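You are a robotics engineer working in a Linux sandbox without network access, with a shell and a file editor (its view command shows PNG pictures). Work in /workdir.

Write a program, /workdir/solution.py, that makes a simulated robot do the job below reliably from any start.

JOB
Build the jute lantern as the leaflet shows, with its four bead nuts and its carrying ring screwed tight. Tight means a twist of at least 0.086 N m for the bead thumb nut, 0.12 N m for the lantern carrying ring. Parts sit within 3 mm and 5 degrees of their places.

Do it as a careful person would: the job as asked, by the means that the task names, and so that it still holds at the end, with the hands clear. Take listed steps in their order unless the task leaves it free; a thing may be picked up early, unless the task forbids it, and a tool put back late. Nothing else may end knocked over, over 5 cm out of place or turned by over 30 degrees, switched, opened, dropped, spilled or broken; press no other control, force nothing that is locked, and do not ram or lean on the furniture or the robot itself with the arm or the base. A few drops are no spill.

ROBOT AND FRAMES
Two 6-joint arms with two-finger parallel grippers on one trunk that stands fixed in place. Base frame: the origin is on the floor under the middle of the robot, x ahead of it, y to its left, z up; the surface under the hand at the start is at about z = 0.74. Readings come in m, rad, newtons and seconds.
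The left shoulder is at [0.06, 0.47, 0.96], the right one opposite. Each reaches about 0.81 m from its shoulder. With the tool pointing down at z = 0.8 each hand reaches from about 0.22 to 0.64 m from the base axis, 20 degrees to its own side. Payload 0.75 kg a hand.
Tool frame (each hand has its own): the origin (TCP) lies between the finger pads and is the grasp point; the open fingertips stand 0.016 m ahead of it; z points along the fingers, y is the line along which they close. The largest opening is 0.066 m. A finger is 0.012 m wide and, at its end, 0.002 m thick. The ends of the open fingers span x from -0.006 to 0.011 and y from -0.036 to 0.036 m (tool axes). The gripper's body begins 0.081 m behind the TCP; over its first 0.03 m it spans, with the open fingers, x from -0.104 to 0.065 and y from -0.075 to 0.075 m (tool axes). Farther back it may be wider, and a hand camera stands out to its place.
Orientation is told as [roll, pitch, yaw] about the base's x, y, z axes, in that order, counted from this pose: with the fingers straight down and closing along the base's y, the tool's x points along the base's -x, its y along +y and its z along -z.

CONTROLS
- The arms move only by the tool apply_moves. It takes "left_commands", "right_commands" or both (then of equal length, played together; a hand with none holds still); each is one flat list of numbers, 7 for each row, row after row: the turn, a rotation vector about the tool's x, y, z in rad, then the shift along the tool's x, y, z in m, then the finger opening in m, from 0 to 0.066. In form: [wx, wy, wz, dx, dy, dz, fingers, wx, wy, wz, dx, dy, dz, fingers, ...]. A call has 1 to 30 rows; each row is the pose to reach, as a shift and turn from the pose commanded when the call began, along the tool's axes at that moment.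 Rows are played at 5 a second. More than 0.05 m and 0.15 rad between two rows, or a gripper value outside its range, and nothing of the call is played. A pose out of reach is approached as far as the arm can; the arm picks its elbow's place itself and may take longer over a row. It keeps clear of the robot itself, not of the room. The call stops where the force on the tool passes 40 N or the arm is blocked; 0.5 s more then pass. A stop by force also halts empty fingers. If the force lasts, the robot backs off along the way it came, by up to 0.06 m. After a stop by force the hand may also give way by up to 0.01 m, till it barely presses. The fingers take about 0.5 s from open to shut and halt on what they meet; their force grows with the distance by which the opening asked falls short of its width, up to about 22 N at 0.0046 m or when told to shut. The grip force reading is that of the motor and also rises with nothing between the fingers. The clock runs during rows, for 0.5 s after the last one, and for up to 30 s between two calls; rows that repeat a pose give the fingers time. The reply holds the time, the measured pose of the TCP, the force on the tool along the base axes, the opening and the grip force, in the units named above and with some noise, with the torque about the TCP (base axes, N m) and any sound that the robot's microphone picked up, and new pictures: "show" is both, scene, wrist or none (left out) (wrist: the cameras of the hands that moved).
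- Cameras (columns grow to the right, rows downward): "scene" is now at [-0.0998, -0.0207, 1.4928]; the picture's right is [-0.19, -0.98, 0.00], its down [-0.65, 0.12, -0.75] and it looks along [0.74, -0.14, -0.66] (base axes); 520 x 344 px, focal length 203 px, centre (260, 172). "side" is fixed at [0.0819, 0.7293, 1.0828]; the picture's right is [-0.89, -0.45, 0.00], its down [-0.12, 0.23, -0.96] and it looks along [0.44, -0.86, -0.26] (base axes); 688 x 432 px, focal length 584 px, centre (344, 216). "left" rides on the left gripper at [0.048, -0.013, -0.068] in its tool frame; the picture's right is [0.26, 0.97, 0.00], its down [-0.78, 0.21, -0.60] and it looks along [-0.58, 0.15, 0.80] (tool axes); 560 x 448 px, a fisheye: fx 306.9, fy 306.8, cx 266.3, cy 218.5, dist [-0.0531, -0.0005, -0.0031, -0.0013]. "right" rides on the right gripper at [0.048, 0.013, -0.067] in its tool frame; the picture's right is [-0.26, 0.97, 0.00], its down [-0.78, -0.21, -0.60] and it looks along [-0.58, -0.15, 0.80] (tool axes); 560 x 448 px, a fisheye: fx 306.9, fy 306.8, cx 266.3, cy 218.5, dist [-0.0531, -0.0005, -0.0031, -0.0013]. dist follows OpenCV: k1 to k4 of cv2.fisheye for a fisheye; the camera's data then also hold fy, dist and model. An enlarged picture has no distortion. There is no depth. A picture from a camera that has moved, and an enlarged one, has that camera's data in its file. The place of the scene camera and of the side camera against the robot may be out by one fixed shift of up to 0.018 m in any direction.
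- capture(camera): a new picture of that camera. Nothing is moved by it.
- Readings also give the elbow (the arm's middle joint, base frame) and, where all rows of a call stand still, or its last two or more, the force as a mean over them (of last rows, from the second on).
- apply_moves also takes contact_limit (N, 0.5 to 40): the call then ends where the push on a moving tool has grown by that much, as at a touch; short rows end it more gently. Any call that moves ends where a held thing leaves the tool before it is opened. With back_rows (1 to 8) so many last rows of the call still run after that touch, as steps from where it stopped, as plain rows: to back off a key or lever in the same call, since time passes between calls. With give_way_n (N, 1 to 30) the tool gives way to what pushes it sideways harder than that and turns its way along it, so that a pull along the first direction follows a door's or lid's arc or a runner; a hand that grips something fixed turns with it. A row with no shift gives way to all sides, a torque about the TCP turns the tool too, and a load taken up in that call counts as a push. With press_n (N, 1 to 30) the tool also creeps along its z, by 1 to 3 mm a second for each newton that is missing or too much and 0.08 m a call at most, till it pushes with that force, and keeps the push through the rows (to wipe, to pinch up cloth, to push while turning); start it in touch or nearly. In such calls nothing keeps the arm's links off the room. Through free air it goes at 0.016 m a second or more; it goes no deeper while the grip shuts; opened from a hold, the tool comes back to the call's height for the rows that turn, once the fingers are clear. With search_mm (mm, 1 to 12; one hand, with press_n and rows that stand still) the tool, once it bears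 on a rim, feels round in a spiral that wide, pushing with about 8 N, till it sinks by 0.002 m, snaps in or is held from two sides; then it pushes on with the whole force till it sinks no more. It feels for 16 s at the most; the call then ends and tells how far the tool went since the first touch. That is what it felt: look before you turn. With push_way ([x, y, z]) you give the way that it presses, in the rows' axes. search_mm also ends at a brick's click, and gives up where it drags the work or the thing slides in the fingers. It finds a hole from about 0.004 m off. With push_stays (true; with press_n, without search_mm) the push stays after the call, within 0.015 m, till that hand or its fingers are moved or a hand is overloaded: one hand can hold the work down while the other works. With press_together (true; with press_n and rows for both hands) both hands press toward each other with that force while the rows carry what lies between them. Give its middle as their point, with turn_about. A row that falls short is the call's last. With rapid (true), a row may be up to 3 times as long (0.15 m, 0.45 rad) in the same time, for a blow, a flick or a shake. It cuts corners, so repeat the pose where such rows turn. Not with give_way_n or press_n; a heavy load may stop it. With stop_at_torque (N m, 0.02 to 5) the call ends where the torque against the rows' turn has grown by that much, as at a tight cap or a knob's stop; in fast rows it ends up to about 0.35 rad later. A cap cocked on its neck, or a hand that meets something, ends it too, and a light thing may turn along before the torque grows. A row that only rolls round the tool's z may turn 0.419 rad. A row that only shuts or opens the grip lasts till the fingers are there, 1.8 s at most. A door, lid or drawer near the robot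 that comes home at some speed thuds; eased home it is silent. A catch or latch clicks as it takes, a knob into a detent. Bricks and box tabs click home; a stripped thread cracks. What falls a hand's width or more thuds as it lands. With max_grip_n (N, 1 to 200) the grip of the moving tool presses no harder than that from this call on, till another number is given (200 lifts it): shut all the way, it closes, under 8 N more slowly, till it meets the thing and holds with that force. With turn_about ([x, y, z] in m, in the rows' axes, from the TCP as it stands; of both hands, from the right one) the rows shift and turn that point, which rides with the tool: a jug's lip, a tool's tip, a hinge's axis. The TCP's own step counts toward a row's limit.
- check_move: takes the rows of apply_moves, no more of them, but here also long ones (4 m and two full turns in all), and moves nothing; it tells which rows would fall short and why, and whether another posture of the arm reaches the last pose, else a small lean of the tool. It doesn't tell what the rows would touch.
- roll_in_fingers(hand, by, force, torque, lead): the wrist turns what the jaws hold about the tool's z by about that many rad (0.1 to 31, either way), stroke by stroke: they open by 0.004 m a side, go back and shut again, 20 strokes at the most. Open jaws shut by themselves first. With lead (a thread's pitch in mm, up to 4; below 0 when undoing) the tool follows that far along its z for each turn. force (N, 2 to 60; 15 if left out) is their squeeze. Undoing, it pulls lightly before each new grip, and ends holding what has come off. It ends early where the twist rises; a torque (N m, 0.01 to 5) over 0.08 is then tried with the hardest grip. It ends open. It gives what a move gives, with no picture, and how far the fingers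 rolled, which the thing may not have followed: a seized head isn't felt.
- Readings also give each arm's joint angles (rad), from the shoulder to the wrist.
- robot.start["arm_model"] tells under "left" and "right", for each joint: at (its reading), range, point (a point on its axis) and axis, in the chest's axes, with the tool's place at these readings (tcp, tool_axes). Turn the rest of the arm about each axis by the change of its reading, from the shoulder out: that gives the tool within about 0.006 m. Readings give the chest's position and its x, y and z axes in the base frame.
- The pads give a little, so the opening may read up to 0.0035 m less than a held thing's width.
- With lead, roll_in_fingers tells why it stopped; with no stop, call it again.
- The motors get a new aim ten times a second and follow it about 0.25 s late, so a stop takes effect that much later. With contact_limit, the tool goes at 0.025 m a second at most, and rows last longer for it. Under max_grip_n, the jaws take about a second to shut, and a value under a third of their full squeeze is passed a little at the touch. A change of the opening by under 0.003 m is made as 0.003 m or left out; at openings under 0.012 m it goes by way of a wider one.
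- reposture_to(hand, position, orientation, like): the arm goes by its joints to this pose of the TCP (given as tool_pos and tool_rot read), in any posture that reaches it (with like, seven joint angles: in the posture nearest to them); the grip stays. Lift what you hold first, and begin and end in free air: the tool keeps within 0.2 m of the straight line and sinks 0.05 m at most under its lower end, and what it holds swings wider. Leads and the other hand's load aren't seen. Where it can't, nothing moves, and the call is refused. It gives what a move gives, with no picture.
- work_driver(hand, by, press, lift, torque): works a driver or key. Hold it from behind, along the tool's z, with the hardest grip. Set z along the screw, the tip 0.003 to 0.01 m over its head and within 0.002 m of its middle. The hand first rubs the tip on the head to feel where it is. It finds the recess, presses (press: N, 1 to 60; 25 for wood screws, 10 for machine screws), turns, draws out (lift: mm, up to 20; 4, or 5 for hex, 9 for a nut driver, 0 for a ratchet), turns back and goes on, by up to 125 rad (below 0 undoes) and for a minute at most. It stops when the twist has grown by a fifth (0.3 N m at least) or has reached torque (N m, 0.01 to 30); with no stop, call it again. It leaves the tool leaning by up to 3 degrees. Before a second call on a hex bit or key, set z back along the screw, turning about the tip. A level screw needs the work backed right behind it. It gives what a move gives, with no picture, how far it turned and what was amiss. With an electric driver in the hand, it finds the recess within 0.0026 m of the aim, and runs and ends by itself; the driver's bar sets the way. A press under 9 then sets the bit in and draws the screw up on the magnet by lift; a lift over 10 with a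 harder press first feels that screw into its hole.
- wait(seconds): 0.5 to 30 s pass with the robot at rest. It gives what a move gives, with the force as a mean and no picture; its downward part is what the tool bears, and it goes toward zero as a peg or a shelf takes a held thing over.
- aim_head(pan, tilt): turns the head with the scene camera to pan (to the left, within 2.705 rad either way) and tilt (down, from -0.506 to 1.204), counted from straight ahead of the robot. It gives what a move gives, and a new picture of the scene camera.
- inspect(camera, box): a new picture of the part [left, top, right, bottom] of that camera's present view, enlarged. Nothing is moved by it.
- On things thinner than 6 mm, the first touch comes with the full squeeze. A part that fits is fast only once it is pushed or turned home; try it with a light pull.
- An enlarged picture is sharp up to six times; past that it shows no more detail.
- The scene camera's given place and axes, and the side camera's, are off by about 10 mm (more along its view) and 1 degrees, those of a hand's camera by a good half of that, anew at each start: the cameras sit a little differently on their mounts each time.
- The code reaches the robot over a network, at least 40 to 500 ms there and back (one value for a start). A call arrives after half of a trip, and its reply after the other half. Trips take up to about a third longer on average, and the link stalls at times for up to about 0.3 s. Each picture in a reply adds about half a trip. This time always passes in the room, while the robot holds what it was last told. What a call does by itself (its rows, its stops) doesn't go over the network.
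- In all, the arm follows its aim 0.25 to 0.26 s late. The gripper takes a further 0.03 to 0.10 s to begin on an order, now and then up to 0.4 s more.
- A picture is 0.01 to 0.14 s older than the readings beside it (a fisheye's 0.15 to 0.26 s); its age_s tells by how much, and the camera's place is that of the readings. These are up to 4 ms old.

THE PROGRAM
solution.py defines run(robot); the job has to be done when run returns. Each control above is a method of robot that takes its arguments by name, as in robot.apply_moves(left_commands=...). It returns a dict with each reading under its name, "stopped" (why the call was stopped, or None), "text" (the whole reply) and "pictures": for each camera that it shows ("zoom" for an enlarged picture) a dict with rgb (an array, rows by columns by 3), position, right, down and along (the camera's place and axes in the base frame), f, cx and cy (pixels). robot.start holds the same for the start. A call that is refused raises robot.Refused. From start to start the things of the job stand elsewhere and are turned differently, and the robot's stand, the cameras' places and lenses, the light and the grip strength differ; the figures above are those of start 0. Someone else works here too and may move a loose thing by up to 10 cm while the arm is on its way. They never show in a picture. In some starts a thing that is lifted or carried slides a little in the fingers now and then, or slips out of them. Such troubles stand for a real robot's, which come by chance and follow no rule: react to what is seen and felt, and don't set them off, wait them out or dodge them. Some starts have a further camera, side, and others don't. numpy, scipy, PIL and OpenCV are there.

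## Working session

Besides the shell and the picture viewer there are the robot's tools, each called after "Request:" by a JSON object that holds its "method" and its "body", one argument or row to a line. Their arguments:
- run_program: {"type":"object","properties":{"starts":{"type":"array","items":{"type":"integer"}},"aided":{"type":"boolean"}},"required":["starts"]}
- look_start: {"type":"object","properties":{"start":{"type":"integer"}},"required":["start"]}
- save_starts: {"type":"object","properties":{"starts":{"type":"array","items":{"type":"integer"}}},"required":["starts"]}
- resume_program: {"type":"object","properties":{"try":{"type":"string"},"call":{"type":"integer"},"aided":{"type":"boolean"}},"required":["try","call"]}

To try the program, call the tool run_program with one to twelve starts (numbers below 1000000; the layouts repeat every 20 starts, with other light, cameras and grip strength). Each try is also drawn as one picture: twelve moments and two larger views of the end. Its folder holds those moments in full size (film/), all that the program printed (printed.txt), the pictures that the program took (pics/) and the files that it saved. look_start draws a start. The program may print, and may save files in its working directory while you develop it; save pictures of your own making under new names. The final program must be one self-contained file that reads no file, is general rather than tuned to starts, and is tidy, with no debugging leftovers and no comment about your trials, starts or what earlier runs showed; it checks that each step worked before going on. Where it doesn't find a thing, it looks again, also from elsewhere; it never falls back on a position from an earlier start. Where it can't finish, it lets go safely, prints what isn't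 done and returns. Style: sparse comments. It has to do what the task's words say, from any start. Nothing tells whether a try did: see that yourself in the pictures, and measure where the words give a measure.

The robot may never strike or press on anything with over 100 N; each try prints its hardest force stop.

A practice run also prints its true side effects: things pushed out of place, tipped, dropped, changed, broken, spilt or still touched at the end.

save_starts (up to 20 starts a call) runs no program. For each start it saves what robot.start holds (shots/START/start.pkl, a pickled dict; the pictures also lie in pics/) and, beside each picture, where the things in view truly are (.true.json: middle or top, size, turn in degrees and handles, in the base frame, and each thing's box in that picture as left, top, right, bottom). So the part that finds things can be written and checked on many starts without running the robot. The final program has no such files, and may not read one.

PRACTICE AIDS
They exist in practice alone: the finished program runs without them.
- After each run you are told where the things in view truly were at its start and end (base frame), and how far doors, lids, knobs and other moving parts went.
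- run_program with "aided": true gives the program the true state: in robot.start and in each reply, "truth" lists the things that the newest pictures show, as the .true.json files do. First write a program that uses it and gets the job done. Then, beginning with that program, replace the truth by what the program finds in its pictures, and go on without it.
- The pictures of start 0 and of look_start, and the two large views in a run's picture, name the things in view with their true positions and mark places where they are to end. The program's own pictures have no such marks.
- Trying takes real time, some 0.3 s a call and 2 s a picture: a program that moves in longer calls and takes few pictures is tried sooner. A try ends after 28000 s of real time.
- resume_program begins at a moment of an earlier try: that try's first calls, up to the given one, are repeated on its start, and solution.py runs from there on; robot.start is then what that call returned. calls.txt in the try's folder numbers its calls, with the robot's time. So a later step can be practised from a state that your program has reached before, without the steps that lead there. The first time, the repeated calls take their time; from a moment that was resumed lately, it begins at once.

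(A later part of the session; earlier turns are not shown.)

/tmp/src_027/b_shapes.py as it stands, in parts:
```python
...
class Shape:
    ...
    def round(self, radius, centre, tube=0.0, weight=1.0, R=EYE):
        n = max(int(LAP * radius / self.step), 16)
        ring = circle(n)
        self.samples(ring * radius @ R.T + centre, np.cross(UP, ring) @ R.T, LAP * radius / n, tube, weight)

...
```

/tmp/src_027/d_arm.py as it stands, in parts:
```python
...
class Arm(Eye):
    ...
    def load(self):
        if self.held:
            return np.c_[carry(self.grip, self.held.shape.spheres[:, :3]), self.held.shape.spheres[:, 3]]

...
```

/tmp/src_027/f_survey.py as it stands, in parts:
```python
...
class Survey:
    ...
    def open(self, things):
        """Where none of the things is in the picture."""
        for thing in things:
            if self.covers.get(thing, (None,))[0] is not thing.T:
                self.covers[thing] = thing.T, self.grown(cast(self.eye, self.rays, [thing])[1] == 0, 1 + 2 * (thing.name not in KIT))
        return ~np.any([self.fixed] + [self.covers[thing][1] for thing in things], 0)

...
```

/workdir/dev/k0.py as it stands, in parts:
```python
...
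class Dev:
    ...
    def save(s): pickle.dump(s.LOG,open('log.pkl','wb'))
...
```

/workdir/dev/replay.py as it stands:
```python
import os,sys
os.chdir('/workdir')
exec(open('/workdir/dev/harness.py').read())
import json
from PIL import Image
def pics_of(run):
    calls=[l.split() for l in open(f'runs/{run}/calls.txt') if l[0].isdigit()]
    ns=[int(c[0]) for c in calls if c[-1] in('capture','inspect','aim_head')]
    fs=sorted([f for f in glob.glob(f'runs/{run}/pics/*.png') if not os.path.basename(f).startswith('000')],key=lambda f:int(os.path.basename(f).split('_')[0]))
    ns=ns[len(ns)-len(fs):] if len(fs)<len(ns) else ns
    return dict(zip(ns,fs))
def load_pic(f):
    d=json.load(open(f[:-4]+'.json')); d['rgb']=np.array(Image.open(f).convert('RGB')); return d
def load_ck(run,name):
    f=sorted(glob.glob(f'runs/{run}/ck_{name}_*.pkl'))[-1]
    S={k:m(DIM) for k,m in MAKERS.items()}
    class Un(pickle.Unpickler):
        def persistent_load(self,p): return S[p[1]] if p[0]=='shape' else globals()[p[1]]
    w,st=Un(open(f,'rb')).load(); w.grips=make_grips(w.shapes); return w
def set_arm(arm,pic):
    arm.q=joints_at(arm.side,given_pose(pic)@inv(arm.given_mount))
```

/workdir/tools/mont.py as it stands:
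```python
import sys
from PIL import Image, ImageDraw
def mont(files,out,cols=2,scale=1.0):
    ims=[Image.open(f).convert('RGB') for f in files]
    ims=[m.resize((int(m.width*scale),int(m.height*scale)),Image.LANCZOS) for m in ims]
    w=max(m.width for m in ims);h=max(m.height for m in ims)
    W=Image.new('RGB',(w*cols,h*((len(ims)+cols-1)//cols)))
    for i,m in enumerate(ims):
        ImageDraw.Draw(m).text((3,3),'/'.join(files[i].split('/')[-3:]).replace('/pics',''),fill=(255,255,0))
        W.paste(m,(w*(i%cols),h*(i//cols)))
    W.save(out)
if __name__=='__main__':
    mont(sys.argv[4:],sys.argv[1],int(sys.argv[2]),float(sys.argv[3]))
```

```bash
cd /workdir && cat > /tmp/ringpics.py <<'E'
import sys,glob,os,json
import numpy as np
from PIL import Image, ImageDraw
os.chdir('/workdir')
run=sys.argv[1]; n0=int(sys.argv[2]); n1=int(sys.argv[3]) if len(sys.argv)>3 else 0
calls=[l.split() for l in open(f'runs/{run}/calls.txt') if l[0].isdigit()]
ns=[int(c[0]) for c in calls if c[-1] in('capture','inspect','aim_head')]
fs=sorted([f for f in glob.glob(f'runs/{run}/pics/*.png') if not os.path.basename(f).startswith('000')],key=lambda f:int(os.path.basename(f).split('_')[0]))
print(len(ns),len(fs))
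sel=list(zip(ns[-len(fs):],fs))[-n0:(-n1 or None)]
for n,f in sel:
    d=json.load(open(f[:-4]+'.json')); im=Image.open(f)
    print(n,os.path.basename(f),im.size,np.round(d['position'],3),np.round(d['along'],2),round(d['f']))
E
python3 /tmp/ringpics.py 027_start317 100
```

```text
793 793
1619 1689_zoom.png (560, 560) [ 0.611 -0.321  0.88 ] [-0.33  0.12 -0.94] 418
1623 1693_right.png (560, 448) [ 0.468 -0.082  0.976] [-0.21  0.96  0.21] 307
1624 1694_zoom.png (560, 560) [ 0.468 -0.082  0.976] [-0.21  0.96  0.21] 560
1625 1695_left.png (560, 448) [0.271 0.008 0.983] [ 0.88  0.14 -0.45] 307
1626 1696_zoom.png (560, 560) [0.271 0.008 0.983] [ 0.88  0.14 -0.45] 1228
1627 1697_zoom.png (520, 344) [-0.108 -0.002  1.478] [ 0.65 -0.01 -0.76] 1206
1634 1704_right.png (560, 448) [ 0.47  -0.079  0.959] [-0.22  0.93  0.28] 307
1635 1705_zoom.png (560, 560) [ 0.47  -0.079  0.959] [-0.22  0.93  0.28] 538
1636 1706_left.png (560, 448) [0.271 0.008 0.983] [ 0.88  0.14 -0.45] 307
1637 1707_zoom.png (560, 560) [0.271 0.008 0.983] [ 0.88  0.14 -0.45] 1245
1638 1708_zoom.png (520, 344) [-0.108 -0.002  1.478] [ 0.65 -0.01 -0.76] 1204
1643 1713_right.png (560, 448) [ 0.473 -0.078  0.955] [-0.27  0.91  0.3 ] 307
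1644 1714_zoom.png (560, 560) [ 0.473 -0.078  0.955] [-0.27  0.91  0.3 ] 547
1645 1715_left.png (560, 448) [0.271 0.008 0.983] [ 0.88  0.14 -0.45] 307
1646 1716_zoom.png (560, 560) [0.271 0.008 0.983] [ 0.88  0.14 -0.45] 1242
1647 1717_zoom.png (520, 344) [-0.108 -0.002  1.478] [ 0.65 -0.01 -0.76] 1204
1651 1721_right.png (560, 448) [ 0.478 -0.114  0.966] [-0.27  0.91  0.3 ] 307
1652 1722_zoom.png (560, 560) [ 0.478 -0.114  0.966] [-0.27  0.91  0.3 ] 577
1653 1723_left.png (560, 448) [0.271 0.008 0.983] [ 0.88  0.14 -0.45] 307
1654 1724_zoom.png (560, 560) [0.271 0.008 0.983] [ 0.88  0.14 -0.45] 702
1655 1725_zoom.png (520, 344) [-0.108 -0.002  1.478] [ 0.65 -0.01 -0.76] 1205
1659 1730_left.png (560, 448) [0.411 0.113 1.042] [ 0.4  -0.88 -0.25] 307
1660 1731_zoom.png (560, 560) [0.411 0.113 1.042] [ 0.4  -0.88 -0.25] 583
1673 1744_left.png (560, 448) [0.37  0.027 1.004] [ 0.93 -0.27 -0.23] 307
1674 1745_zoom.png (520, 344) [-0.108 -0.002  1.478] [ 0.65 -0.01 -0.76] 1206
1682 1753_left.png (560, 448) [0.369 0.03  1.006] [ 0.93 -0.28 -0.22] 307
1683 1754_zoom.png (520, 344) [-0.108 -0.002  1.478] [ 0.65 -0.01 -0.76] 1204
1689 1760_left.png (560, 448) [0.37  0.029 1.004] [ 0.93 -0.28 -0.22] 307
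1690 1761_zoom.png (520, 344) [-0.108 -0.002  1.478] [ 0.65 -0.01 -0.76] 1205
1697 1768_left.png (560, 448) [0.372 0.03  1.003] [ 0.93 -0.28 -0.23] 307
1698 1769_zoom.png (520, 344) [-0.108 -0.002  1.478] [ 0.65 -0.01 -0.76] 1205
1705 1776_left.png (560, 448) [0.37  0.029 1.004] [ 0.93 -0.28 -0.22] 307
1706 1777_zoom.png (520, 344) [-0.108 -0.002  1.478] [ 0.65 -0.01 -0.76] 1204
1712 1783_left.png (560, 448) [0.371 0.03  1.004] [ 0.93 -0.29 -0.23] 307
1713 1784_zoom.png (520, 344) [-0.108 -0.002  1.478] [ 0.65 -0.01 -0.76] 1205
1721 1792_left.png (560, 448) [0.369 0.029 1.004] [ 0.93 -0.28 -0.22] 307
1722 1793_zoom.png (520, 344) [-0.108 -0.002  1.478] [ 0.65 -0.01 -0.76] 1204
1730 1802_left.png (560, 448) [0.372 0.029 1.003] [ 0.93 -0.28 -0.22] 307
1731 1803_zoom.png (520, 344) [-0.108 -0.002  1.478] [ 0.65 -0.01 -0.76] 1205
1737 1809_left.png (560, 448) [0.37  0.029 1.003] [ 0.94 -0.27 -0.22] 307
1738 1810_zoom.png (520, 344) [-0.108 -0.002  1.478] [ 0.65 -0.01 -0.76] 1205
1745 1817_left.png (560, 448) [0.372 0.028 1.004] [ 0.94 -0.27 -0.23] 307
1746 1818_zoom.png (520, 344) [-0.108 -0.002  1.478] [ 0.65 -0.01 -0.76] 1204
1752 1824_left.png (560, 448) [0.37  0.03  1.003] [ 0.93 -0.29 -0.22] 307
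1753 1825_zoom.png (520, 344) [-0.108 -0.002  1.478] [ 0.65 -0.01 -0.76] 1204
1761 1833_left.png (560, 448) [0.372 0.03  1.003] [ 0.93 -0.29 -0.23] 307
1762 1834_zoom.png (520, 344) [-0.108 -0.002  1.478] [ 0.65 -0.01 -0.76] 1204
1769 1841_left.png (560, 448) [0.37  0.029 1.002] [ 0.93 -0.29 -0.23] 307
1770 1842_zoom.png (520, 344) [-0.108 -0.002  1.478] [ 0.65 -0.01 -0.76] 1206
1778 1850_left.png (560, 448) [0.371 0.028 1.003] [ 0.93 -0.27 -0.23] 307
1779 1851_zoom.png (520, 344) [-0.108 -0.002  1.478] [ 0.65 -0.01 -0.76] 1204
1785 1858_left.png (560, 448) [0.371 0.03  1.001] [ 0.93 -0.29 -0.22] 307
1786 1859_zoom.png (520, 344) [-0.108 -0.002  1.478] [ 0.65 -0.01 -0.76] 1205
1793 1866_left.png (560, 448) [0.371 0.028 1.001] [ 0.94 -0.27 -0.23] 307
1794 1867_zoom.png (520, 344) [-0.108 -0.002  1.478] [ 0.65 -0.01 -0.76] 1204
1802 1875_left.png (560, 448) [0.371 0.028 1.001] [ 0.93 -0.29 -0.23] 307
1803 1876_zoom.png (520, 344) [-0.108 -0.002  1.478] [ 0.65 -0.01 -0.76] 1204
1811 1884_left.png (560, 448) [0.372 0.031 1.   ] [ 0.93 -0.29 -0.23] 307
1812 1885_zoom.png (520, 344) [-0.108 -0.002  1.478] [ 0.65 -0.01 -0.76] 1205
1820 1893_left.png (560, 448) [0.37  0.028 1.001] [ 0.94 -0.27 -0.23] 307
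1821 1894_zoom.png (520, 344) [-0.108 -0.002  1.478] [ 0.65 -0.01 -0.76] 1206
1826 1899_left.png (560, 448) [0.37  0.026 1.   ] [ 0.94 -0.26 -0.23] 307
1827 1900_zoom.png (520, 344) [-0.108 -0.002  1.478] [ 0.65 -0.01 -0.76] 1205
1833 1906_left.png (560, 448) [0.372 0.029 1.001] [ 0.93 -0.28 -0.22] 307
1834 1907_zoom.png (520, 344) [-0.108 -0.002  1.478] [ 0.65 -0.01 -0.76] 1205
1840 1913_left.png (560, 448) [0.372 0.031 1.   ] [ 0.93 -0.29 -0.23] 307
1841 1914_zoom.png (520, 344) [-0.108 -0.002  1.478] [ 0.65 -0.01 -0.76] 1205
1849 1922_left.png (560, 448) [0.372 0.031 0.999] [ 0.93 -0.3  -0.22] 307
1850 1923_zoom.png (520, 344) [-0.108 -0.002  1.478] [ 0.65 -0.01 -0.76] 1204
1857 1931_left.png (560, 448) [0.402 0.073 1.001] [ 0.61 -0.76 -0.23] 307
1858 1932_zoom.png (520, 344) [-0.108 -0.002  1.478] [ 0.65 -0.01 -0.76] 1206
1863 1937_left.png (560, 448) [0.413 0.082 0.998] [ 0.49 -0.84 -0.24] 307
1864 1938_zoom.png (520, 344) [-0.108 -0.002  1.478] [ 0.65 -0.01 -0.76] 1205
1870 1944_left.png (560, 448) [ 0.373 -0.026  0.998] [ 0.91  0.34 -0.23] 307
1871 1945_zoom.png (520, 344) [-0.108 -0.002  1.478] [ 0.65 -0.01 -0.76] 1205
1878 1952_left.png (560, 448) [ 0.369 -0.014  1.003] [ 0.96  0.19 -0.22] 307
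1879 1953_zoom.png (520, 344) [-0.108 -0.002  1.478] [ 0.65 -0.01 -0.76] 1204
1886 1960_left.png (560, 448) [0.369 0.002 0.999] [ 0.97  0.04 -0.23] 307
1887 1961_zoom.png (520, 344) [-0.108 -0.002  1.478] [ 0.65 -0.01 -0.76] 1204
1892 1966_left.png (560, 448) [0.369 0.019 0.999] [ 0.96 -0.16 -0.23] 307
1893 1967_zoom.png (520, 344) [-0.108 -0.002  1.478] [ 0.65 -0.01 -0.76] 1205
1900 1974_left.png (560, 448) [0.372 0.028 1.   ] [ 0.93 -0.28 -0.22] 307
1901 1975_zoom.png (520, 344) [-0.108 -0.002  1.478] [ 0.65 -0.01 -0.76] 1204
1908 1982_left.png (560, 448) [0.376 0.042 0.999] [ 0.89 -0.4  -0.22] 307
1909 1983_zoom.png (520, 344) [-0.108 -0.002  1.478] [ 0.65 -0.01 -0.76] 1206
1916 1990_left.png (560, 448) [0.383 0.051 1.001] [ 0.82 -0.53 -0.22] 307
1917 1991_zoom.png (520, 344) [-0.108 -0.002  1.478] [ 0.65 -0.01 -0.76] 1205
1923 1997_left.png (560, 448) [0.391 0.064 0.999] [ 0.72 -0.66 -0.22] 307
1924 1998_zoom.png (520, 344) [-0.108 -0.002  1.478] [ 0.65 -0.01 -0.76] 1204
1928 2002_left.png (560, 448) [0.401 0.075 1.   ] [ 0.6  -0.76 -0.24] 307
1929 2003_zoom.png (520, 344) [-0.108 -0.002  1.478] [ 0.65 -0.01 -0.76] 1205
1936 2010_left.png (560, 448) [0.42  0.086 0.997] [ 0.41 -0.88 -0.25] 307
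1937 2011_zoom.png (520, 344) [-0.108 -0.002  1.478] [ 0.65 -0.01 -0.76] 1204
1944 2018_left.png (560, 448) [ 0.37  -0.021  0.999] [ 0.94  0.27 -0.22] 307
1945 2019_zoom.png (520, 344) [-0.108 -0.002  1.478] [ 0.65 -0.01 -0.76] 1205
1951 2025_left.png (560, 448) [ 0.37  -0.017  0.998] [ 0.95  0.23 -0.22] 307
1952 2026_zoom.png (520, 344) [-0.108 -0.002  1.478] [ 0.65 -0.01 -0.76] 1205
1958 2032_zoom.png (520, 344) [-0.108 -0.002  1.478] [ 0.65 -0.01 -0.76] 1205
1959 2033_zoom.png (520, 344) [-0.108 -0.002  1.478] [ 0.65 -0.01 -0.76] 1204
1960 2034_zoom.png (520, 344) [-0.108 -0.002  1.478] [ 0.65 -0.01 -0.76] 1205
```

```bash
cd /workdir && cat > /tmp/ringmont.py <<'E'
import sys,json
from PIL import Image, ImageDraw
run=sys.argv[1]; names=sys.argv[3:]; cols=5
W=300
out=Image.new('RGB',(cols*W,((len(names)+cols-1)//cols)*W))
for i,n in enumerate(names):
    im=Image.open(f'/workdir/runs/{run}/pics/{n}_zoom.png').convert('RGB'); w,h=im.size
    im=im.crop((w//2-50,h//2-50,w//2+50,h//2+50)).resize((W,W),Image.LANCZOS); ImageDraw.Draw(im).text((4,4),n,fill=(255,0,0))
    out.paste(im,(i%cols*W,i//cols*W))
out.save(sys.argv[2])
E
python3 /tmp/ringmont.py 027_start317 /tmp/r317.png 1717 1725 1745 1953 1961 1967 1975 1983 1991 1998 2003 2011 2019 2026 2034
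```

```text
(no output)
```

View /tmp/r317.png

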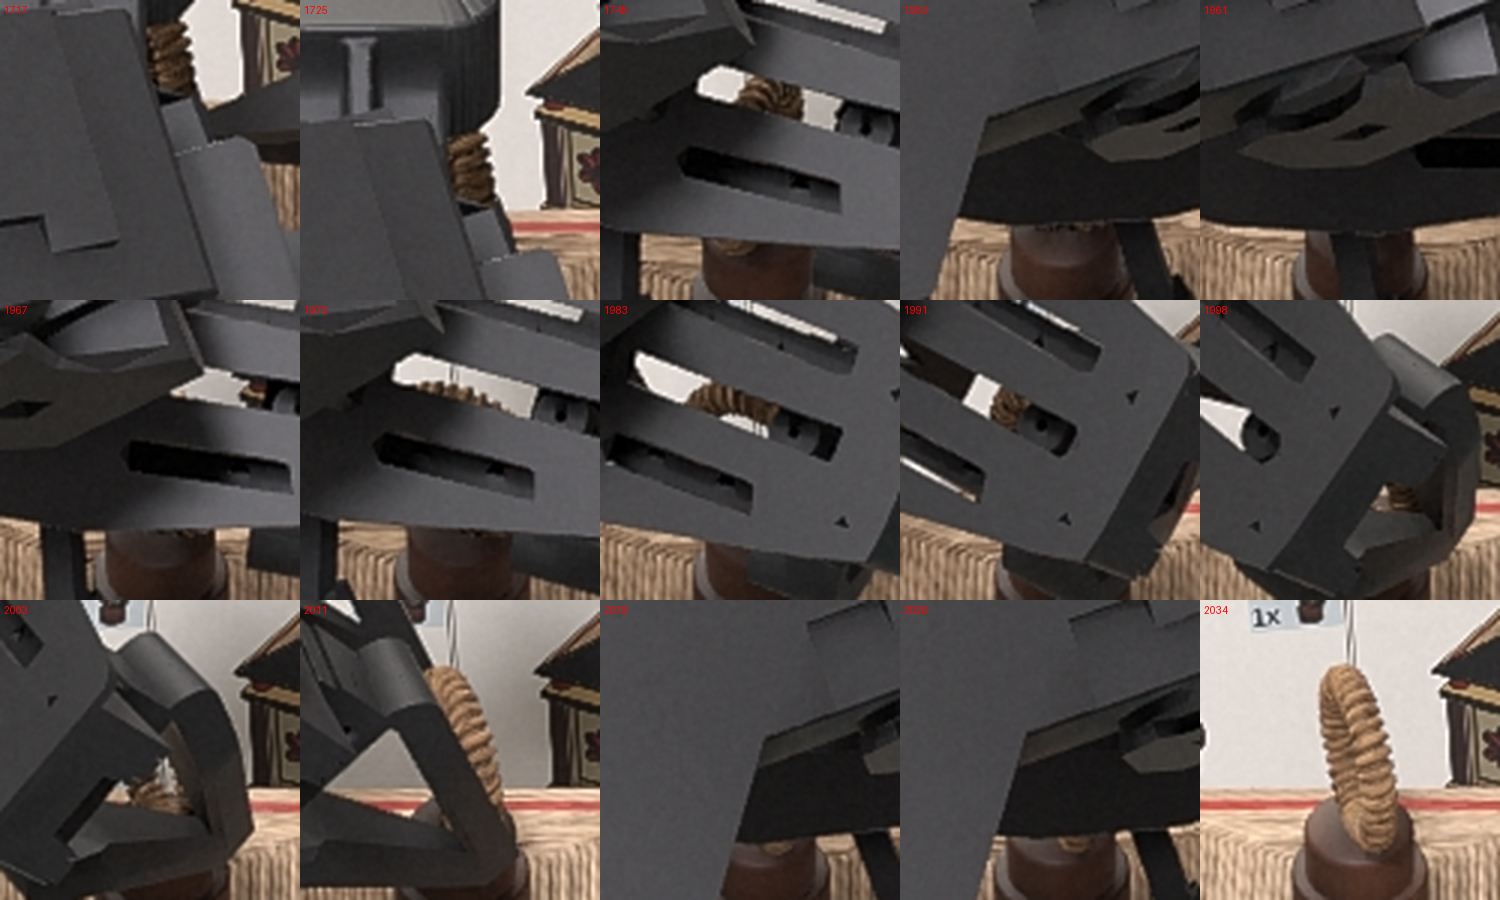

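```bash
cd /workdir && P=runs/027_start317/pics && python3 tools/mont.py /tmp/r317b.png 3 0.9 $P/1730_left.png $P/1997_left.png $P/2002_left.png $P/2010_left.png $P/2018_left.png $P/2025_left.png; cat /tmp/t_plate.py | head -30; cat runs/027_start317/*.txt | grep -v " s " | head -60; ls runs/027_start317
```

```text
exec(open('/workdir/dev/replay.py').read())
import shutil
run='026_start201'; pics=pics_of(run); w=load_ck(run,'12')
note=lambda *a:print(*a)
log=lambda *a:None
class R:
    class Refused(Exception): pass
    def __init__(s,ns): s.ns=list(ns)
    def inspect(s,camera,box): return dict(pictures=dict(zoom=load_pic(pics[s.ns.pop(0)])))
    def capture(s,camera): return dict(pictures={camera:load_pic(pics[s.ns.pop(0)])})
def use(ns):
    r=R(ns)
    for o in [w,w.head,*w.arms]: o.robot=r
Cell.look=_look
nut=min(w.loose('nut'),key=lambda p:norm(p.p-vec(-.208,-.117,0))); w.forget(nut)
print([ (n,os.path.basename(f)) for n,f in pics.items() if n>1550])
for n in (1556,1450,1449):
    use([n,n]); w.search_plate()
for p in w.loose('nut'):
    if p.p[2]>.1: w.forget(p)
# sits
w.parts.append(nut); nut.T=at(.0472,-.04525,.1402,-164.8*DEG)
set_arm(w.arms[0],load_pic(pics[1491])); set_arm(w.arms[1],load_pic(pics[1493])); w.arms[0].opening=.048; w.arms[1].opening=.016
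place=Place('nut',w.base,(46,-46,139),[9.5],slack=1.5)
use(range(1491,1501)); w.jostled(); print(w.sits(nut,place,[*w.arms,w.head]),pose_text(nut.T))
print([(a.name,cheapest(*p)[:2]) for a,(g,p) in w.sources(nut).items()])
nut.T=at(.013,-.043,.1337); print(w.plan([nut],place)[0])
Setback with the candle: the candle has tilted in the hand.
The nut is home after 6.2 turns; the twist rose by 0.16 N m.
The nut is home after 6.2 turns; the twist rose by 0.18 N m.
The nut is home after 6.3 turns; the twist rose by 0.21 N m.
The nut is home after 6.3 turns; the twist rose by 0.16 N m.
The ring is home after 6.1 turns; the twist rose by 0.11 N m.
The lantern is built.
calls.txt
film
film.png
pics
printed.txt
solution.py
```

View /tmp/r317b.png

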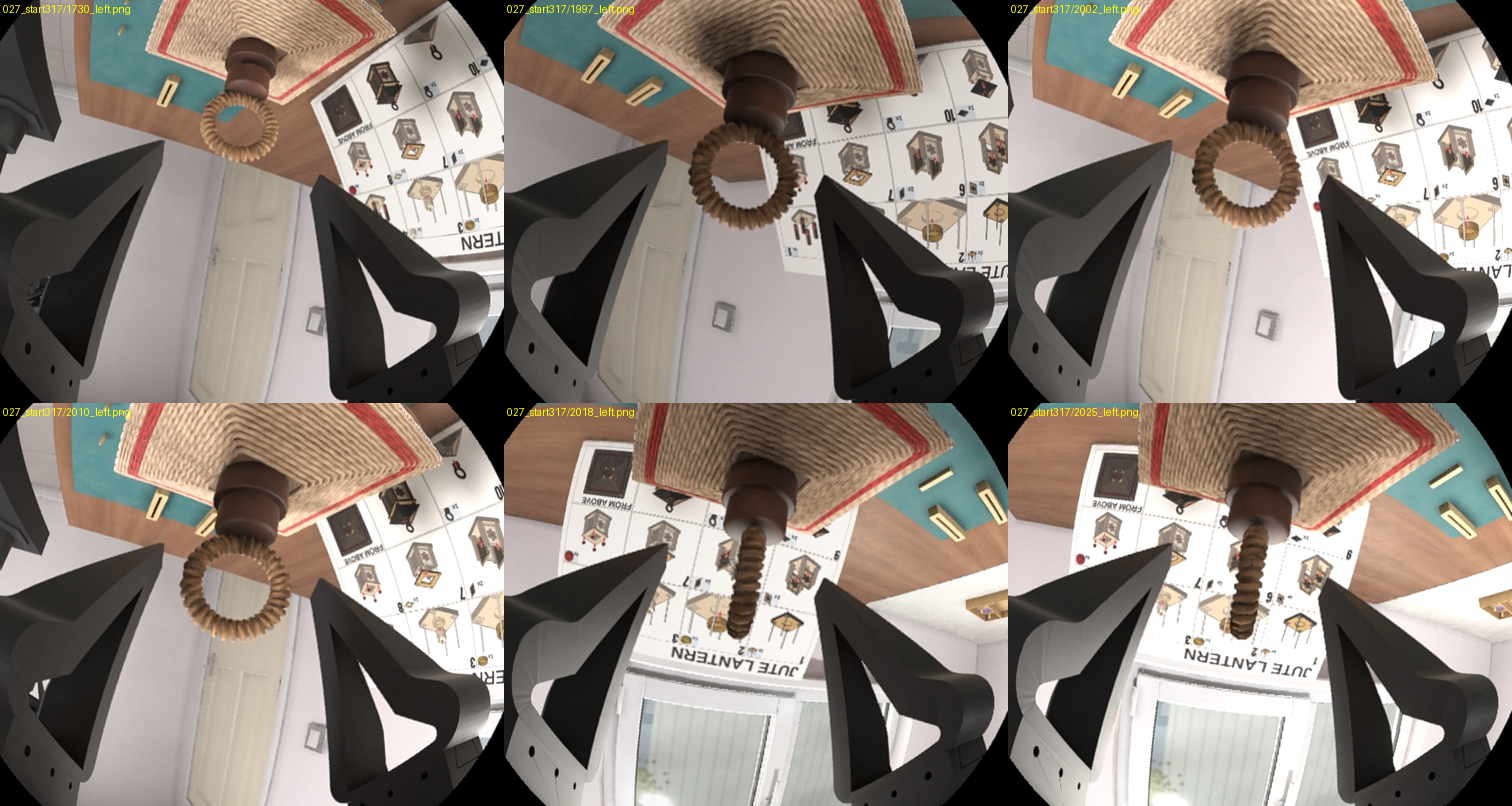

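```bash
cd /workdir && cat src/c_vision.py src/e_cell.py
```

```text
# ---------------------------------------------------------------- matching shapes to pictures

class Body:
    """A thing or a camera: its pose in the kit's frame and how unsure that is."""

    def __init__(self, name, T, shape=None, cov=None):
        self.name, self.T, self.shape, self.cov = name, T, shape, cov
        self.riders, self.label, self.shown = [], None, 1.0

    @property
    def p(self):
        return self.T[:3, 3]


def given_pose(picture):
    return squared(frame(np.c_[picture['right'], picture['down'], picture['along']], picture['position']))


class Lens:
    def __init__(self, picture):
        self.f = vec(picture['f'], picture.get('fy', picture['f']))
        self.centre = vec(picture['cx'], picture['cy']) - 0.5
        self.dist = np.array(picture['dist'], float) if picture.get('model') == 'fisheye' else None
        self.size = vec(*picture['rgb'].shape[1::-1])

    def bend(self, angle):
        return angle * (1 + sum(k * angle ** (2 * i + 2) for i, k in enumerate(self.dist)))

    def project(self, local):
        if self.dist is None:
            return local[:, :2] / np.maximum(local[:, 2:], 1e-4) * self.f + self.centre
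        angle = np.minimum(np.arctan2(norm(local[:, :2], axis=1), local[:, 2]), 1.45)
        return unit(local[:, :2]) * self.bend(angle)[:, None] * self.f + self.centre

    def rays(self, pixels):
        flat = (pixels - self.centre) / self.f
        if self.dist is None:
            return unit(np.c_[flat, np.ones(len(flat))])
        angles = np.linspace(0, 1.45, 600)
        angle = np.interp(norm(flat, axis=1), self.bend(angles), angles)[:, None]
        return np.c_[unit(flat) * np.sin(angle), np.cos(angle)]

    def shows(self, pixels, margin=3):
        inside = np.all((pixels > margin) & (pixels < self.size - 1 - margin), axis=1)
        return inside if self.dist is None else inside & (norm((pixels - self.centre) / self.f, axis=1) < 0.96)


def tones(rgb):
    r, g, b = np.moveaxis(np.log((rgb.astype(np.float32) + 10) / 180), -1, 0)
    return np.stack([(r + g + b) / 3, r - g, (r + g) / 2 - b], -1)


class View:
    def __init__(self, picture, camera):
        self.camera, self.lens, self.rgb = camera, Lens(picture), picture['rgb']
        self.levels = {}

    def level(self, k):
        if k not in self.levels:
            self.levels = {k: cv2.GaussianBlur(self.rgb.astype(np.float32), (0, 0), 0.6 * k)}
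        return self.levels[k]

    def project(self, points):
        return self.lens.project(carry(inv(self.camera.T), np.atleast_2d(points)))

    def sample(self, points):
        return cv2.remap(self.rgb, self.project(points)[None].astype(np.float32), None, cv2.INTER_LINEAR)[0]

    def rays(self, pixels):
        return self.lens.rays(np.atleast_2d(pixels)) @ self.camera.T[:3, :3].T

    def on_level(self, pixels, z):
        rays = self.rays(pixels)
        return self.camera.p + rays * ((z - self.camera.p[2]) / np.minimum(rays[:, 2], -1e-3))[:, None]


def cast(eye, rays, things):
    """For each ray: distance, index of the thing hit, paint and upward part of the normal."""
    n = len(rays)
    depth, owner, paint, rise = np.full(n, 9.0), np.full(n, -1), np.zeros(n, int), np.zeros(n)

    def near(origin, ways, middle, radius):
        gap = middle - origin
        rest = gap @ gap - radius ** 2
        return np.flatnonzero(ways @ gap > np.sqrt(rest)) if rest > 0 else np.arange(len(ways))

    for k, thing in enumerate(things):
        shape, R = thing.shape, thing.T[:3, :3]
        some = near(eye, rays, R @ shape.middle + thing.p, shape.radius)
        if not len(some):
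            continue
        origin, ways = (eye - thing.p) @ R, rays[some] @ R
        for planes, paints, middle, radius, _, _ in shape.solids:
            few = near(origin, ways, middle, radius)
            if not len(few):
                continue
            slope = ways[few] @ planes[:, :3].T
            t = -(planes[:, :3] @ origin + planes[:, 3]) / np.where(slope == 0, 1e-12, slope)
            entering = np.where(slope < 0, t, -np.inf)
            face, enter = entering.argmax(1), entering.max(1)
            hit = (enter > 0.02) & (enter < np.where(slope >= 0, t, np.inf).min(1)) & (enter < depth[some[few]])
            i, face = some[few[hit]], face[hit]
            depth[i], owner[i], paint[i], rise[i] = enter[hit], k, paints[face], planes[face, :3] @ R[2]
    return depth, owner, paint, rise


def visible_edges(view, things, wanted, spacing):
    """Outline samples of the wanted things that this view shows, with the surfaces on their two sides."""
    eye, parts = view.camera.p, []
    for k, thing in enumerate(things):
        if thing in wanted:
            points, tangents, *rest = thing.shape.outline(carry(inv(thing.T), eye))
            parts.append([carry(thing.T, points), tangents @ thing.T[:3, :3].T, *rest, np.full(len(points), k)])
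    X, tangent, length, weight, rank, owner = (np.concatenate(p) for p in zip(*parts))
    uv = view.project(X)
    along = (view.project(X + tangent * 1e-5) - uv) / 1e-5
    distance = norm(X - eye, axis=1)
    keep = np.flatnonzero(view.lens.shows(uv) & (weight > 0) & (rank * spacing < norm(along, axis=1) * length)
                          & ((X - eye) @ view.camera.T[:3, 2] > 0.2 * distance))
    X, uv, weight, owner, distance = X[keep], uv[keep], weight[keep], owner[keep], distance[keep]
    normal = unit(along[keep]) @ vec([0, 1], [-1, 0])
    grain = distance / view.lens.f[0]
    aside = normal * np.maximum(0.8, 0.45 * MM / grain)[:, None]
    depth, hit, paint, rise = (a.reshape(2, -1) for a in cast(eye, view.rays(np.r_[uv - aside, uv + aside]), things))
    slack = 3.5 * MM + 4 * grain
    own = hit == owner
    seen = np.any(own & (np.abs(depth - distance) < 2 * slack), 0) & np.all(depth > distance - np.where(own, 2, 1) * slack, 0)
    seen &= np.any(depth > distance - 0.3 * MM - grain, 0) | ((depth[0] + depth[1]) / 2 > distance - slack / 3)
    flat = np.all(own, 0) & (paint[0] == paint[1]) & (np.abs(rise[0] - rise[1]) < 0.02) & (rise[0] > 0.7)
    seen &= ~flat | (np.abs(depth[0] - depth[1]) > slack)
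    X, uv, normal = X[seen], uv[seen], normal[seen]
    pull = np.stack([np.sum((view.project(X + EYE[i] * 1e-5) - uv) * normal, 1) for i in range(3)], 1) / 1e-5
    return dict(X=X, uv=uv, normal=normal, pull=pull, weight=weight[seen], owner=owner[seen],
                paint=paint[:, seen], rise=rise[:, seen])


def hue_match(seen, paint):
    expected = PALETTE[paint][:, None]
    bleach = np.clip((seen[..., 0] - 0.05) / 0.3, 0, 1) + 0.6 * np.clip((-1.2 - seen[..., 0]) / 0.7, 0, 1)
    hue = expected[..., 1:3]
    share = np.sum(seen[..., 1:] * hue, -1) / np.maximum(np.sum(hue * hue, -1), 1e-6)
    miss = seen[..., 1:] - hue * np.clip(share, 0.85 * (1 - bleach), 1.3)[..., None]
    return np.exp(-0.5 * np.sum(miss * miss, -1) / expected[..., 3] ** 2)


def edge_candidates(view, edges, scale, reach, count=4):
    """The likeliest places of each edge along its normal (pixels), and their strengths."""
    steps = np.arange(-reach - 3, reach + 4) * scale
    normal = edges['normal']
    colour = 0
    for side in (-1.5, 0, 1.5):
        middle = edges['uv'] + normal[:, ::-1] * [side * scale, -side * scale]
        grid = (middle[:, None] + normal[:, None] * steps[:, None]).astype(np.float32)
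        colour = colour + cv2.remap(view.level(scale), grid, None, cv2.INTER_LINEAR, borderMode=cv2.BORDER_REPLICATE) / 3
    profile = tones(colour)
    change = profile[:, 4:-2] - profile[:, 2:-4]
    size = norm(change * [1, 1.3, 1], axis=-1)
    paint = edges['paint']
    shade = PALETTE[paint, 0] + 0.35 * edges['rise']
    known = np.all(PALETTE[paint, 3] < 1, 0)
    contrast = np.where(known, shade[1] - shade[0], 0)[:, None]
    doubt = np.where(change[..., 0] * contrast < 0, np.clip(np.abs(contrast) / 0.3 - 0.9, 0, 1), 0)
    hue = np.where(known[:, None], PALETTE[paint[1], 1:3] - PALETTE[paint[0], 1:3], 0)
    hue_step = np.sum(change[..., 1:] * unit(hue)[:, None], -1)
    by_hue = norm(hue, axis=1)[:, None] > 0.55
    size = np.where(by_hue, 1.3 * np.maximum(hue_step, 0) + 0.2 * size, size)
    trust = (0.04 + hue_match(profile[:, :-6], paint[0]) * hue_match(profile[:, 6:], paint[1])) * (1 - 0.85 * doubt * ~by_hue)
    before, centre, after = size[:, :-2], size[:, 1:-1], size[:, 2:]
    strength = np.where((centre > before) & (centre >= after), centre ** 2 / (centre ** 2 + 0.006) * trust[:, 1:-1], 0)
    strength *= 0.4 + 0.6 * centre / np.maximum(centre.max(1, keepdims=True), 1e-6)
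    best = np.argsort(-strength, 1)[:, :count]
    rows = np.arange(len(best))[:, None]
    slope = colour[:, 2:] - colour[:, :-2]
    way = slope[rows, best + 3] / (colour[rows, best + 4] + 10) ** 2
    way = np.where(by_hue[..., None], (hue @ vec([1, -1, 0], [0.5, 0.5, -1]))[:, None] / (colour[rows, best + 4] + 10), way)
    near = np.sum(slope[rows[..., None], best[..., None] + np.arange(1, 6)] * way[:, :, None], -1)
    top = 1 + near[..., 1:4].argmax(-1)
    before, centre, after = (np.take_along_axis(near, top[..., None] + k, -1)[..., 0] for k in (-1, 0, 1))
    place = steps[best + 2 + top] + scale * np.clip(0.5 * (after - before) / np.maximum(2 * centre - before - after, 1e-9), -0.5, 0.5)
    return place, strength[rows, best]


def settle(J, place, strength, weight, width, mean, root, starts):
    """Annealed soft matching in units of the prior, from several starts; returns the best step and its information."""
    A = (J @ root / width[:, None]).astype(np.float32)
    place = ((place - (J @ mean)[:, None]) / width[:, None]).astype(np.float32)
    strength, weight, size = strength.astype(np.float32), weight.astype(np.float32), A.shape[1]
    z, loose = starts
    z = z.astype(np.float32)
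    pairs = (A[:, :, None] * A[:, None, :]).reshape(len(A), -1)
    for n, sigma in enumerate(np.r_[np.geomspace(max(loose, 1.0), 1.0, 7), 1.0, 1.0].astype(np.float32)):
        miss = place - (z @ A.T)[:, :, None]
        fitness = strength * np.exp(np.maximum(-0.5 * (miss / sigma) ** 2, -30))
        total = fitness.sum(2) + 0.12
        score = np.log(total / 0.12) @ weight * 0.25 - 0.5 * np.sum(z * z, 1)
        if n in (4, 8):
            order = np.argsort(-score)[:6 if n == 4 else 1]
            z, miss, fitness, total = z[order], miss[order], fitness[order], total[order]
        share = weight / total * 0.25 / sigma ** 2
        H = ((fitness.sum(2) * share) @ pairs).reshape(-1, size, size).astype(float) + np.eye(size)
        z = z + np.linalg.solve(H, (((fitness * miss).sum(2) * share) @ A - z)[..., None])[..., 0].astype(np.float32)
    return z[0].astype(float), H[0], 1 - 0.12 / total[0]


def fit(views, things, free, wanted=None, starts=24, rounds=4, spacing=7.0):
    """Moves the free bodies so that the outlines of the wanted things fall on the pictures' edges.

    Returns, for each wanted thing, the share of its visible outline that was found and the number of its samples.
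    """
    wanted = things if wanted is None else wanted
    prior = [body.T for body in free]
    groups = [[body] + [rider for rider in body.riders if rider not in free] for body in free]
    size = 6 * len(free)
    root = np.zeros((size, size))
    for k, body in enumerate(free):
        values, axes = np.linalg.eigh(body.cov)
        root[6 * k:6 * k + 6, 6 * k:6 * k + 6] = axes * np.sqrt(np.maximum(values, 1e-14))
    doubt, random, result = root, np.random.default_rng(0), {thing: (0.0, 0) for thing in wanted}
    for n in range(rounds):
        rows = []
        for view in views:
            edges = visible_edges(view, things, wanted, spacing * (1.5 if n == 0 and rounds > 2 else 1))
            if not len(edges['X']):
                continue
            J = np.zeros((len(edges['X']), size))
            for k, body in enumerate(free):
                sign = -1 if body is view.camera else np.isin(edges['owner'], [i for i, thing in enumerate(things) if thing in groups[k]])
                J[:, 6 * k:6 * k + 6] = np.c_[np.cross(edges['X'] - body.p, edges['pull']), edges['pull']] * np.reshape(sign, (-1, 1))
            unsure = np.percentile(norm(J @ doubt, axis=1), 75)
            scale = int(np.clip(round(unsure / 6), 1, 6))
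            place, strength = edge_candidates(view, edges, scale, int(np.clip(2.8 * unsure / scale + 5, 6, 26)))
            grain = norm(edges['pull'], axis=1) * MM
            width = np.hypot(0.8 * scale, 0.2 * grain)
            rows.append((J, place, strength, edges['weight'], width, edges['owner'], np.full(len(J), unsure) / width))
        if not rows:
            return result
        J, place, strength, weight, width, owner, loose = (np.concatenate(part) for part in zip(*rows))
        mean = np.concatenate([twist_between(body.T, T) for body, T in zip(free, prior)])
        loose = float(np.percentile(loose, 75))
        count = starts if n == 0 else max(starts // 4, 1) if loose > 2 else 1
        trial = random.normal(size=(count, size)) * 1.2
        trial[0] = 0
        z, H, found = settle(J, place, strength, weight, width, mean, root,
                             (np.linalg.solve(root, doubt @ trial.T - mean[:, None]).T, loose * (0.5 if count > 1 else 1)))
        step = mean + root @ z
        for k, body in enumerate(free):
            move = nudged(body.T, step[6 * k:6 * k + 6]) @ inv(body.T)
            for member in groups[k]:
                member.T = squared(move @ member.T)
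        values, axes = np.linalg.eigh(H)
        doubt = root @ axes * np.minimum(np.maximum(4 / np.sqrt(values), 0.3 ** (n + 1)), 1)
        result = {thing: (float(found[mine].mean()), int(mine.sum())) if mine.any() else (0.0, 0)
                  for thing in wanted for mine in [owner == things.index(thing)]}
        if loose < 2 and np.percentile(np.abs(J @ step) / width, 90) < 0.7:
            break
    cov = root @ np.linalg.solve(H, root.T)
    for k, body in enumerate(free):
        body.cov = cov[6 * k:6 * k + 6, 6 * k:6 * k + 6]
    return result


# ---------------------------------------------------------------- the workplace: routes and looks

HOME = vec(0.1, -0.6, 1.95, 0, 1.6, 0)


def grid(*axes):
    return [a.ravel() for a in np.meshgrid(*axes, indexing='ij')]


def found_share(result):
    return sum(share * count for share, count in result) / max(sum(count for _, count in result), 1)


class Cell:
    """Everything is kept in the kit's frame, whose origin lies on the mat under the middle of the lantern's base."""

    def __init__(self, robot):
        self.robot, self.head = robot, Head(robot)
        self.arms = [Arm(robot, 'right'), Arm(robot, 'left')]
        self.shapes = {name: make(DIM) for name, make in MAKERS.items()}
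        self.bench = Body('bench', frame(), self.shapes['bench'])
        self.base = Body('base', frame(), self.shapes['base'], spread(0.01, 0.2, 0.3, 0.02))
        self.landmarks, self.parts, self.built = [self.bench, self.base], [], self.base.riders
        self.leaflet = Body('leaflet', at(0.16, 0, 0), make_leaflet())
        self.trunk = Body('trunk', frame(), make_blocks([((-300, -620, 0), (185, 620, 845)), ((-200, -120, 0), (20, 120, 1600))]))

    def stand_at(self, T):
        """Sets where the robot's own frame lies, as far as the head camera tells."""
        self.trunk.T = T
        for arm in self.arms:
            arm.footing = T
            arm.calibrate()

    def other(self, arm):
        return self.arms[1 - self.arms.index(arm)]

    def things(self):
        return self.landmarks + self.parts + [self.leaflet] + self.arms[0].bodies() + self.arms[1].bodies()

    def obstacles(self, arm, skip=(), with_other=True):
        things = [thing for thing in self.landmarks + self.parts if thing not in skip and thing is not arm.held]
        return things + [self.leaflet, self.trunk] + (self.other(arm).bodies() if with_other else [])

    def route(self, arm, goal, gap, wide):
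        """A joint path that keeps clear of all things, timed by how much room it has; None if there is none."""
        def away(q):
            return norm((q[:, None] - ends) * LEVERS, axis=2)

        def room(q):
            widest = gaps + (gaps.max() - gaps) * np.clip(away(q) / 0.03 - 1, 0, 1)
            return clearance(arm.hull(q, widest.min(1), load), things, 0.045)

        def spare(q):
            return room(q) - np.minimum(tight - 0.3 * np.abs(tight) - MM + 7 * wide * away(q), wide).min(1)

        ends, gaps = np.array([arm.q, goal]), np.maximum(vec(arm.gap, gap), arm.opening if arm.held else 0)
        load, things = arm.load(), self.obstacles(arm)
        tight, random = room(ends), np.random.default_rng(1)
        nodes = [ends, [HOME]]
        for q, T in zip(ends, arm.hand(ends)):
            back, up = grid([0, 0.04, 0.09, 0.15], [0, 0.03, 0.07, 0.13, 0.2])
            nodes.append(arm.solve(shifted(T, np.outer(up, UP) - np.outer(back, T[:3, 2])))[1:])
            lift, fold = grid([0.07, 0.15, 0.3], [0, 0.2, 0.5])
            nodes.append(q + np.outer(lift, [0, -1, 0, 0, 0.7, 0]) + np.outer(fold, [0, -0.7, 1, 0, -0.3, 0]))
        nodes = np.concatenate(nodes)
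        pairs, mix = nodes[random.integers(len(nodes), size=(2, 50))], random.random((50, 6))
        nodes = np.r_[nodes, pairs[0] * mix + pairs[1] * (1 - mix) + random.normal(size=(50, 6)) * 0.1]
        nodes = np.r_[ends, nodes[2:][leeway(nodes[2:]) > 0]]
        nodes = nodes[np.r_[True, True, spare(nodes[2:]) > 0]]
        cost, checked = norm((nodes[:, None] - nodes) * LEVERS, axis=2) + 0.03, set()
        while len(checked) < 500:
            far, before = dijkstra(cost, indices=0, return_predecessors=True)
            if not np.isfinite(far[1]):
                break
            way = [1]
            while way[0]:
                way.insert(0, before[way[0]])
            for edge in zip(way, way[1:]):
                if edge not in checked:
                    checked.add(edge)
                    if spare(resampled(nodes[list(edge)], 0.015)).min() < 0:
                        cost[edge] = cost[edge[::-1]] = np.inf
                        cost[edge, :] += 0.001 * len(checked)
                        break
            else:
                path = resampled(nodes[way], 0.01)
                left = np.linspace(0.01 * len(path), 0, len(path))
                pace = np.clip(np.minimum(0.9 * room(path), 0.012 + 0.5 * left), 0.008, 0.04)
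                times = np.r_[0, np.cumsum(norm(np.diff(path, axis=0) * LEVERS, axis=1) / pace[1:])]
                marks = np.linspace(0, times[-1], int(times[-1]) + 2)[1:]
                return np.stack([np.interp(marks, times, column) for column in path.T], 1)

    def travel(self, arm, goal, gap=None, rest=3):
        """Goes there by a free way, and changes the opening once the fingers are in the clear."""
        gap = arm.gap if gap is None else gap
        for wide in (0.022, 0.011, 0.005):
            path = self.route(arm, goal, gap, wide)
            if path is not None:
                gone = norm((path - arm.q) * LEVERS, axis=1)
                return arm.play(path, rest=rest, gap=np.where(np.maximum.accumulate(gone) < min(0.06, gone[-1] / 2), arm.gap, gap))
        raise Trouble(f'the {arm.name} arm finds no free way')

    def park(self, arm):
        if np.abs(arm.q - HOME).max() > 0.1:
            self.travel(arm, HOME, rest=0)

    def in_sight(self, eye, points, things):
        """The share of the points that nothing hides from there."""
        distance = norm(points - eye, axis=1)
        return np.mean(cast(eye, unit(points - eye), things)[0] > distance)

    def viewpoint(self, arm, target, radius, wish, skip=(), near=0.14, also=()):
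        """Joint angles from which the hand's camera sees the target, and also these sets of points.

        wish rates heading, elevation and distance.
        """
        heading, rise, far = grid(np.arange(-180, 180, 15) * DEG, vec(12, 22, 34, 47, 60, 72) * DEG, near + vec(0, 0.05, 0.11, 0.18, 0.27, 0.38))
        R = pointing(heading, np.pi / 2 - rise - 0.9)
        eyes = target - far[:, None] * np.c_[np.cos(heading) * np.cos(rise), np.sin(heading) * np.cos(rise), -np.sin(rise)]
        q = arm.solve(frame(R, eyes - R @ arm.mount.p))
        cost = wish(heading, rise, far) + 0.5 * norm((q - arm.q) * LEVERS, axis=1) + np.where(leeway(q) > 0.03, 0, np.inf)
        best = np.argsort(cost)[:min(np.isfinite(cost).sum(), 120)]
        if len(best):
            best = best[clearance(arm.hull(q[best], arm.opening, arm.load()), self.obstacles(arm), 0.04) > 0.03][:40]
        sights, things = [target + radius * np.r_[circle(8), [UP]], *also], self.obstacles(arm, skip)
        cost = [cost[k] - 2 * sum(self.in_sight(eyes[k], points, things) for points in sights) for k in best]
        return q[best[np.argmin(cost)]] if len(best) else None

    def lock_on(self, view):
        """Finds a camera's pose from a rough guess, trying other guesses until the picture agrees."""
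        camera, random, trials = view.camera, np.random.default_rng(2), []
        guess, cov = camera.T, camera.cov
        for n in range(14):
            camera.T, camera.cov = nudged(guess, random.multivariate_normal(np.zeros(6), cov) * (n > 0)), 2 * cov
            result = fit([view], self.things(), [camera], self.landmarks + self.parts, starts=64, rounds=6)
            trials.append((found_share(result.values()), camera.T, camera.cov))
            if trials[-1][0] > 0.55:
                break
        share, T, sure = max(trials, key=first)
        note('LOCK', camera.name, len(trials), share)
        camera.T, camera.cov = (T, 9 * sure + spread(0.15, 0.15, 0.8, 0.8)) if share > 0.42 else (guess, cov)
        return share > 0.42

    def look(self, eyes, subjects=(), spots=(), starts=12):
        """Measures the cameras' and the subjects' poses; returns how much of each subject's outline was found.

        The built parts help to place the base, except for a nut in the hand: they have play on the rods that it has to meet.
        """
        things, views, cameras, locked = self.things(), [], [eye.camera() for eye in eyes], True
        for eye, camera in zip(eyes, cameras):
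            if eye is not self.head:
                views.append(eye.whole(camera))
                if np.trace(camera.cov[3:, 3:]) > (4 * MM) ** 2:
                    locked &= self.lock_on(views[-1])
            for point, radius in spots:
                views += eye.close_up(camera, point, radius)
        self.base.cov = self.base.cov + spread(0.005, 0.02, 0.04, 0.01)
        threading = any(arm.held and arm.held.name == 'nut' for arm in self.arms) and len(eyes) > 1
        known = self.landmarks + [part for part in self.built if part not in subjects and not threading]
        result = fit(views, things, [*cameras, self.base, *subjects], [*known, *subjects], starts=starts)
        self.views, self.quality = views, found_share([result[thing] for thing in known]) * locked
        if self.quality > 0.3:
            for eye, camera in zip(eyes, cameras):
                eye.saw(camera)
        for arm in self.arms:
            if arm.held in subjects:
                arm.take(arm.held)
        return [result[subject] for subject in subjects]

    def jostled(self):
        """The base has some play in its cradle, and may have used it; it lies flat unless it is clearly tipped."""
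        if not self.tipped():
            self.move_base(at(*self.base.p[:2], 0, yaw_of(self.base.T)))
        self.base.cov = spread(0.02, 0.5, 0.7, 0.04)

    def tipped(self):
        return lean_of(self.base.T) > 1.2 * DEG

    def move_base(self, T):
        move = T @ inv(self.base.T)
        for body in [self.base, *self.built]:
            body.T = move @ body.T

    def find_base(self):
        if self.tipped():
            self.move_base(frame())
        self.base.cov = spread(1.5, 1.5, 2.5, 1.5)
        self.look([self.head], spots=[(0.06 * UP, 0.12)], starts=48)
        self.jostled()

    def find_mount(self, arm):
        """Places the hand's camera against the fingers that it sees."""
        fingers = [Body('finger', at(0, way * arm.opening / 2, 0), shape) for way, shape in zip((1, -1), arm.shapes)]
        trial = Body(arm.name, arm.mount.T, cov=arm.mount.cov)
        result = fit([arm.whole(trial)], fingers, [trial], starts=64, rounds=6)
        if found_share(result.values()) > 0.6:
            arm.mount.T, arm.mount.cov = trial.T, 4 * trial.cov + spread(0.1, 0.1, 0.2, 0.2)
            arm.calibrate()
        return found_share(result.values())
```

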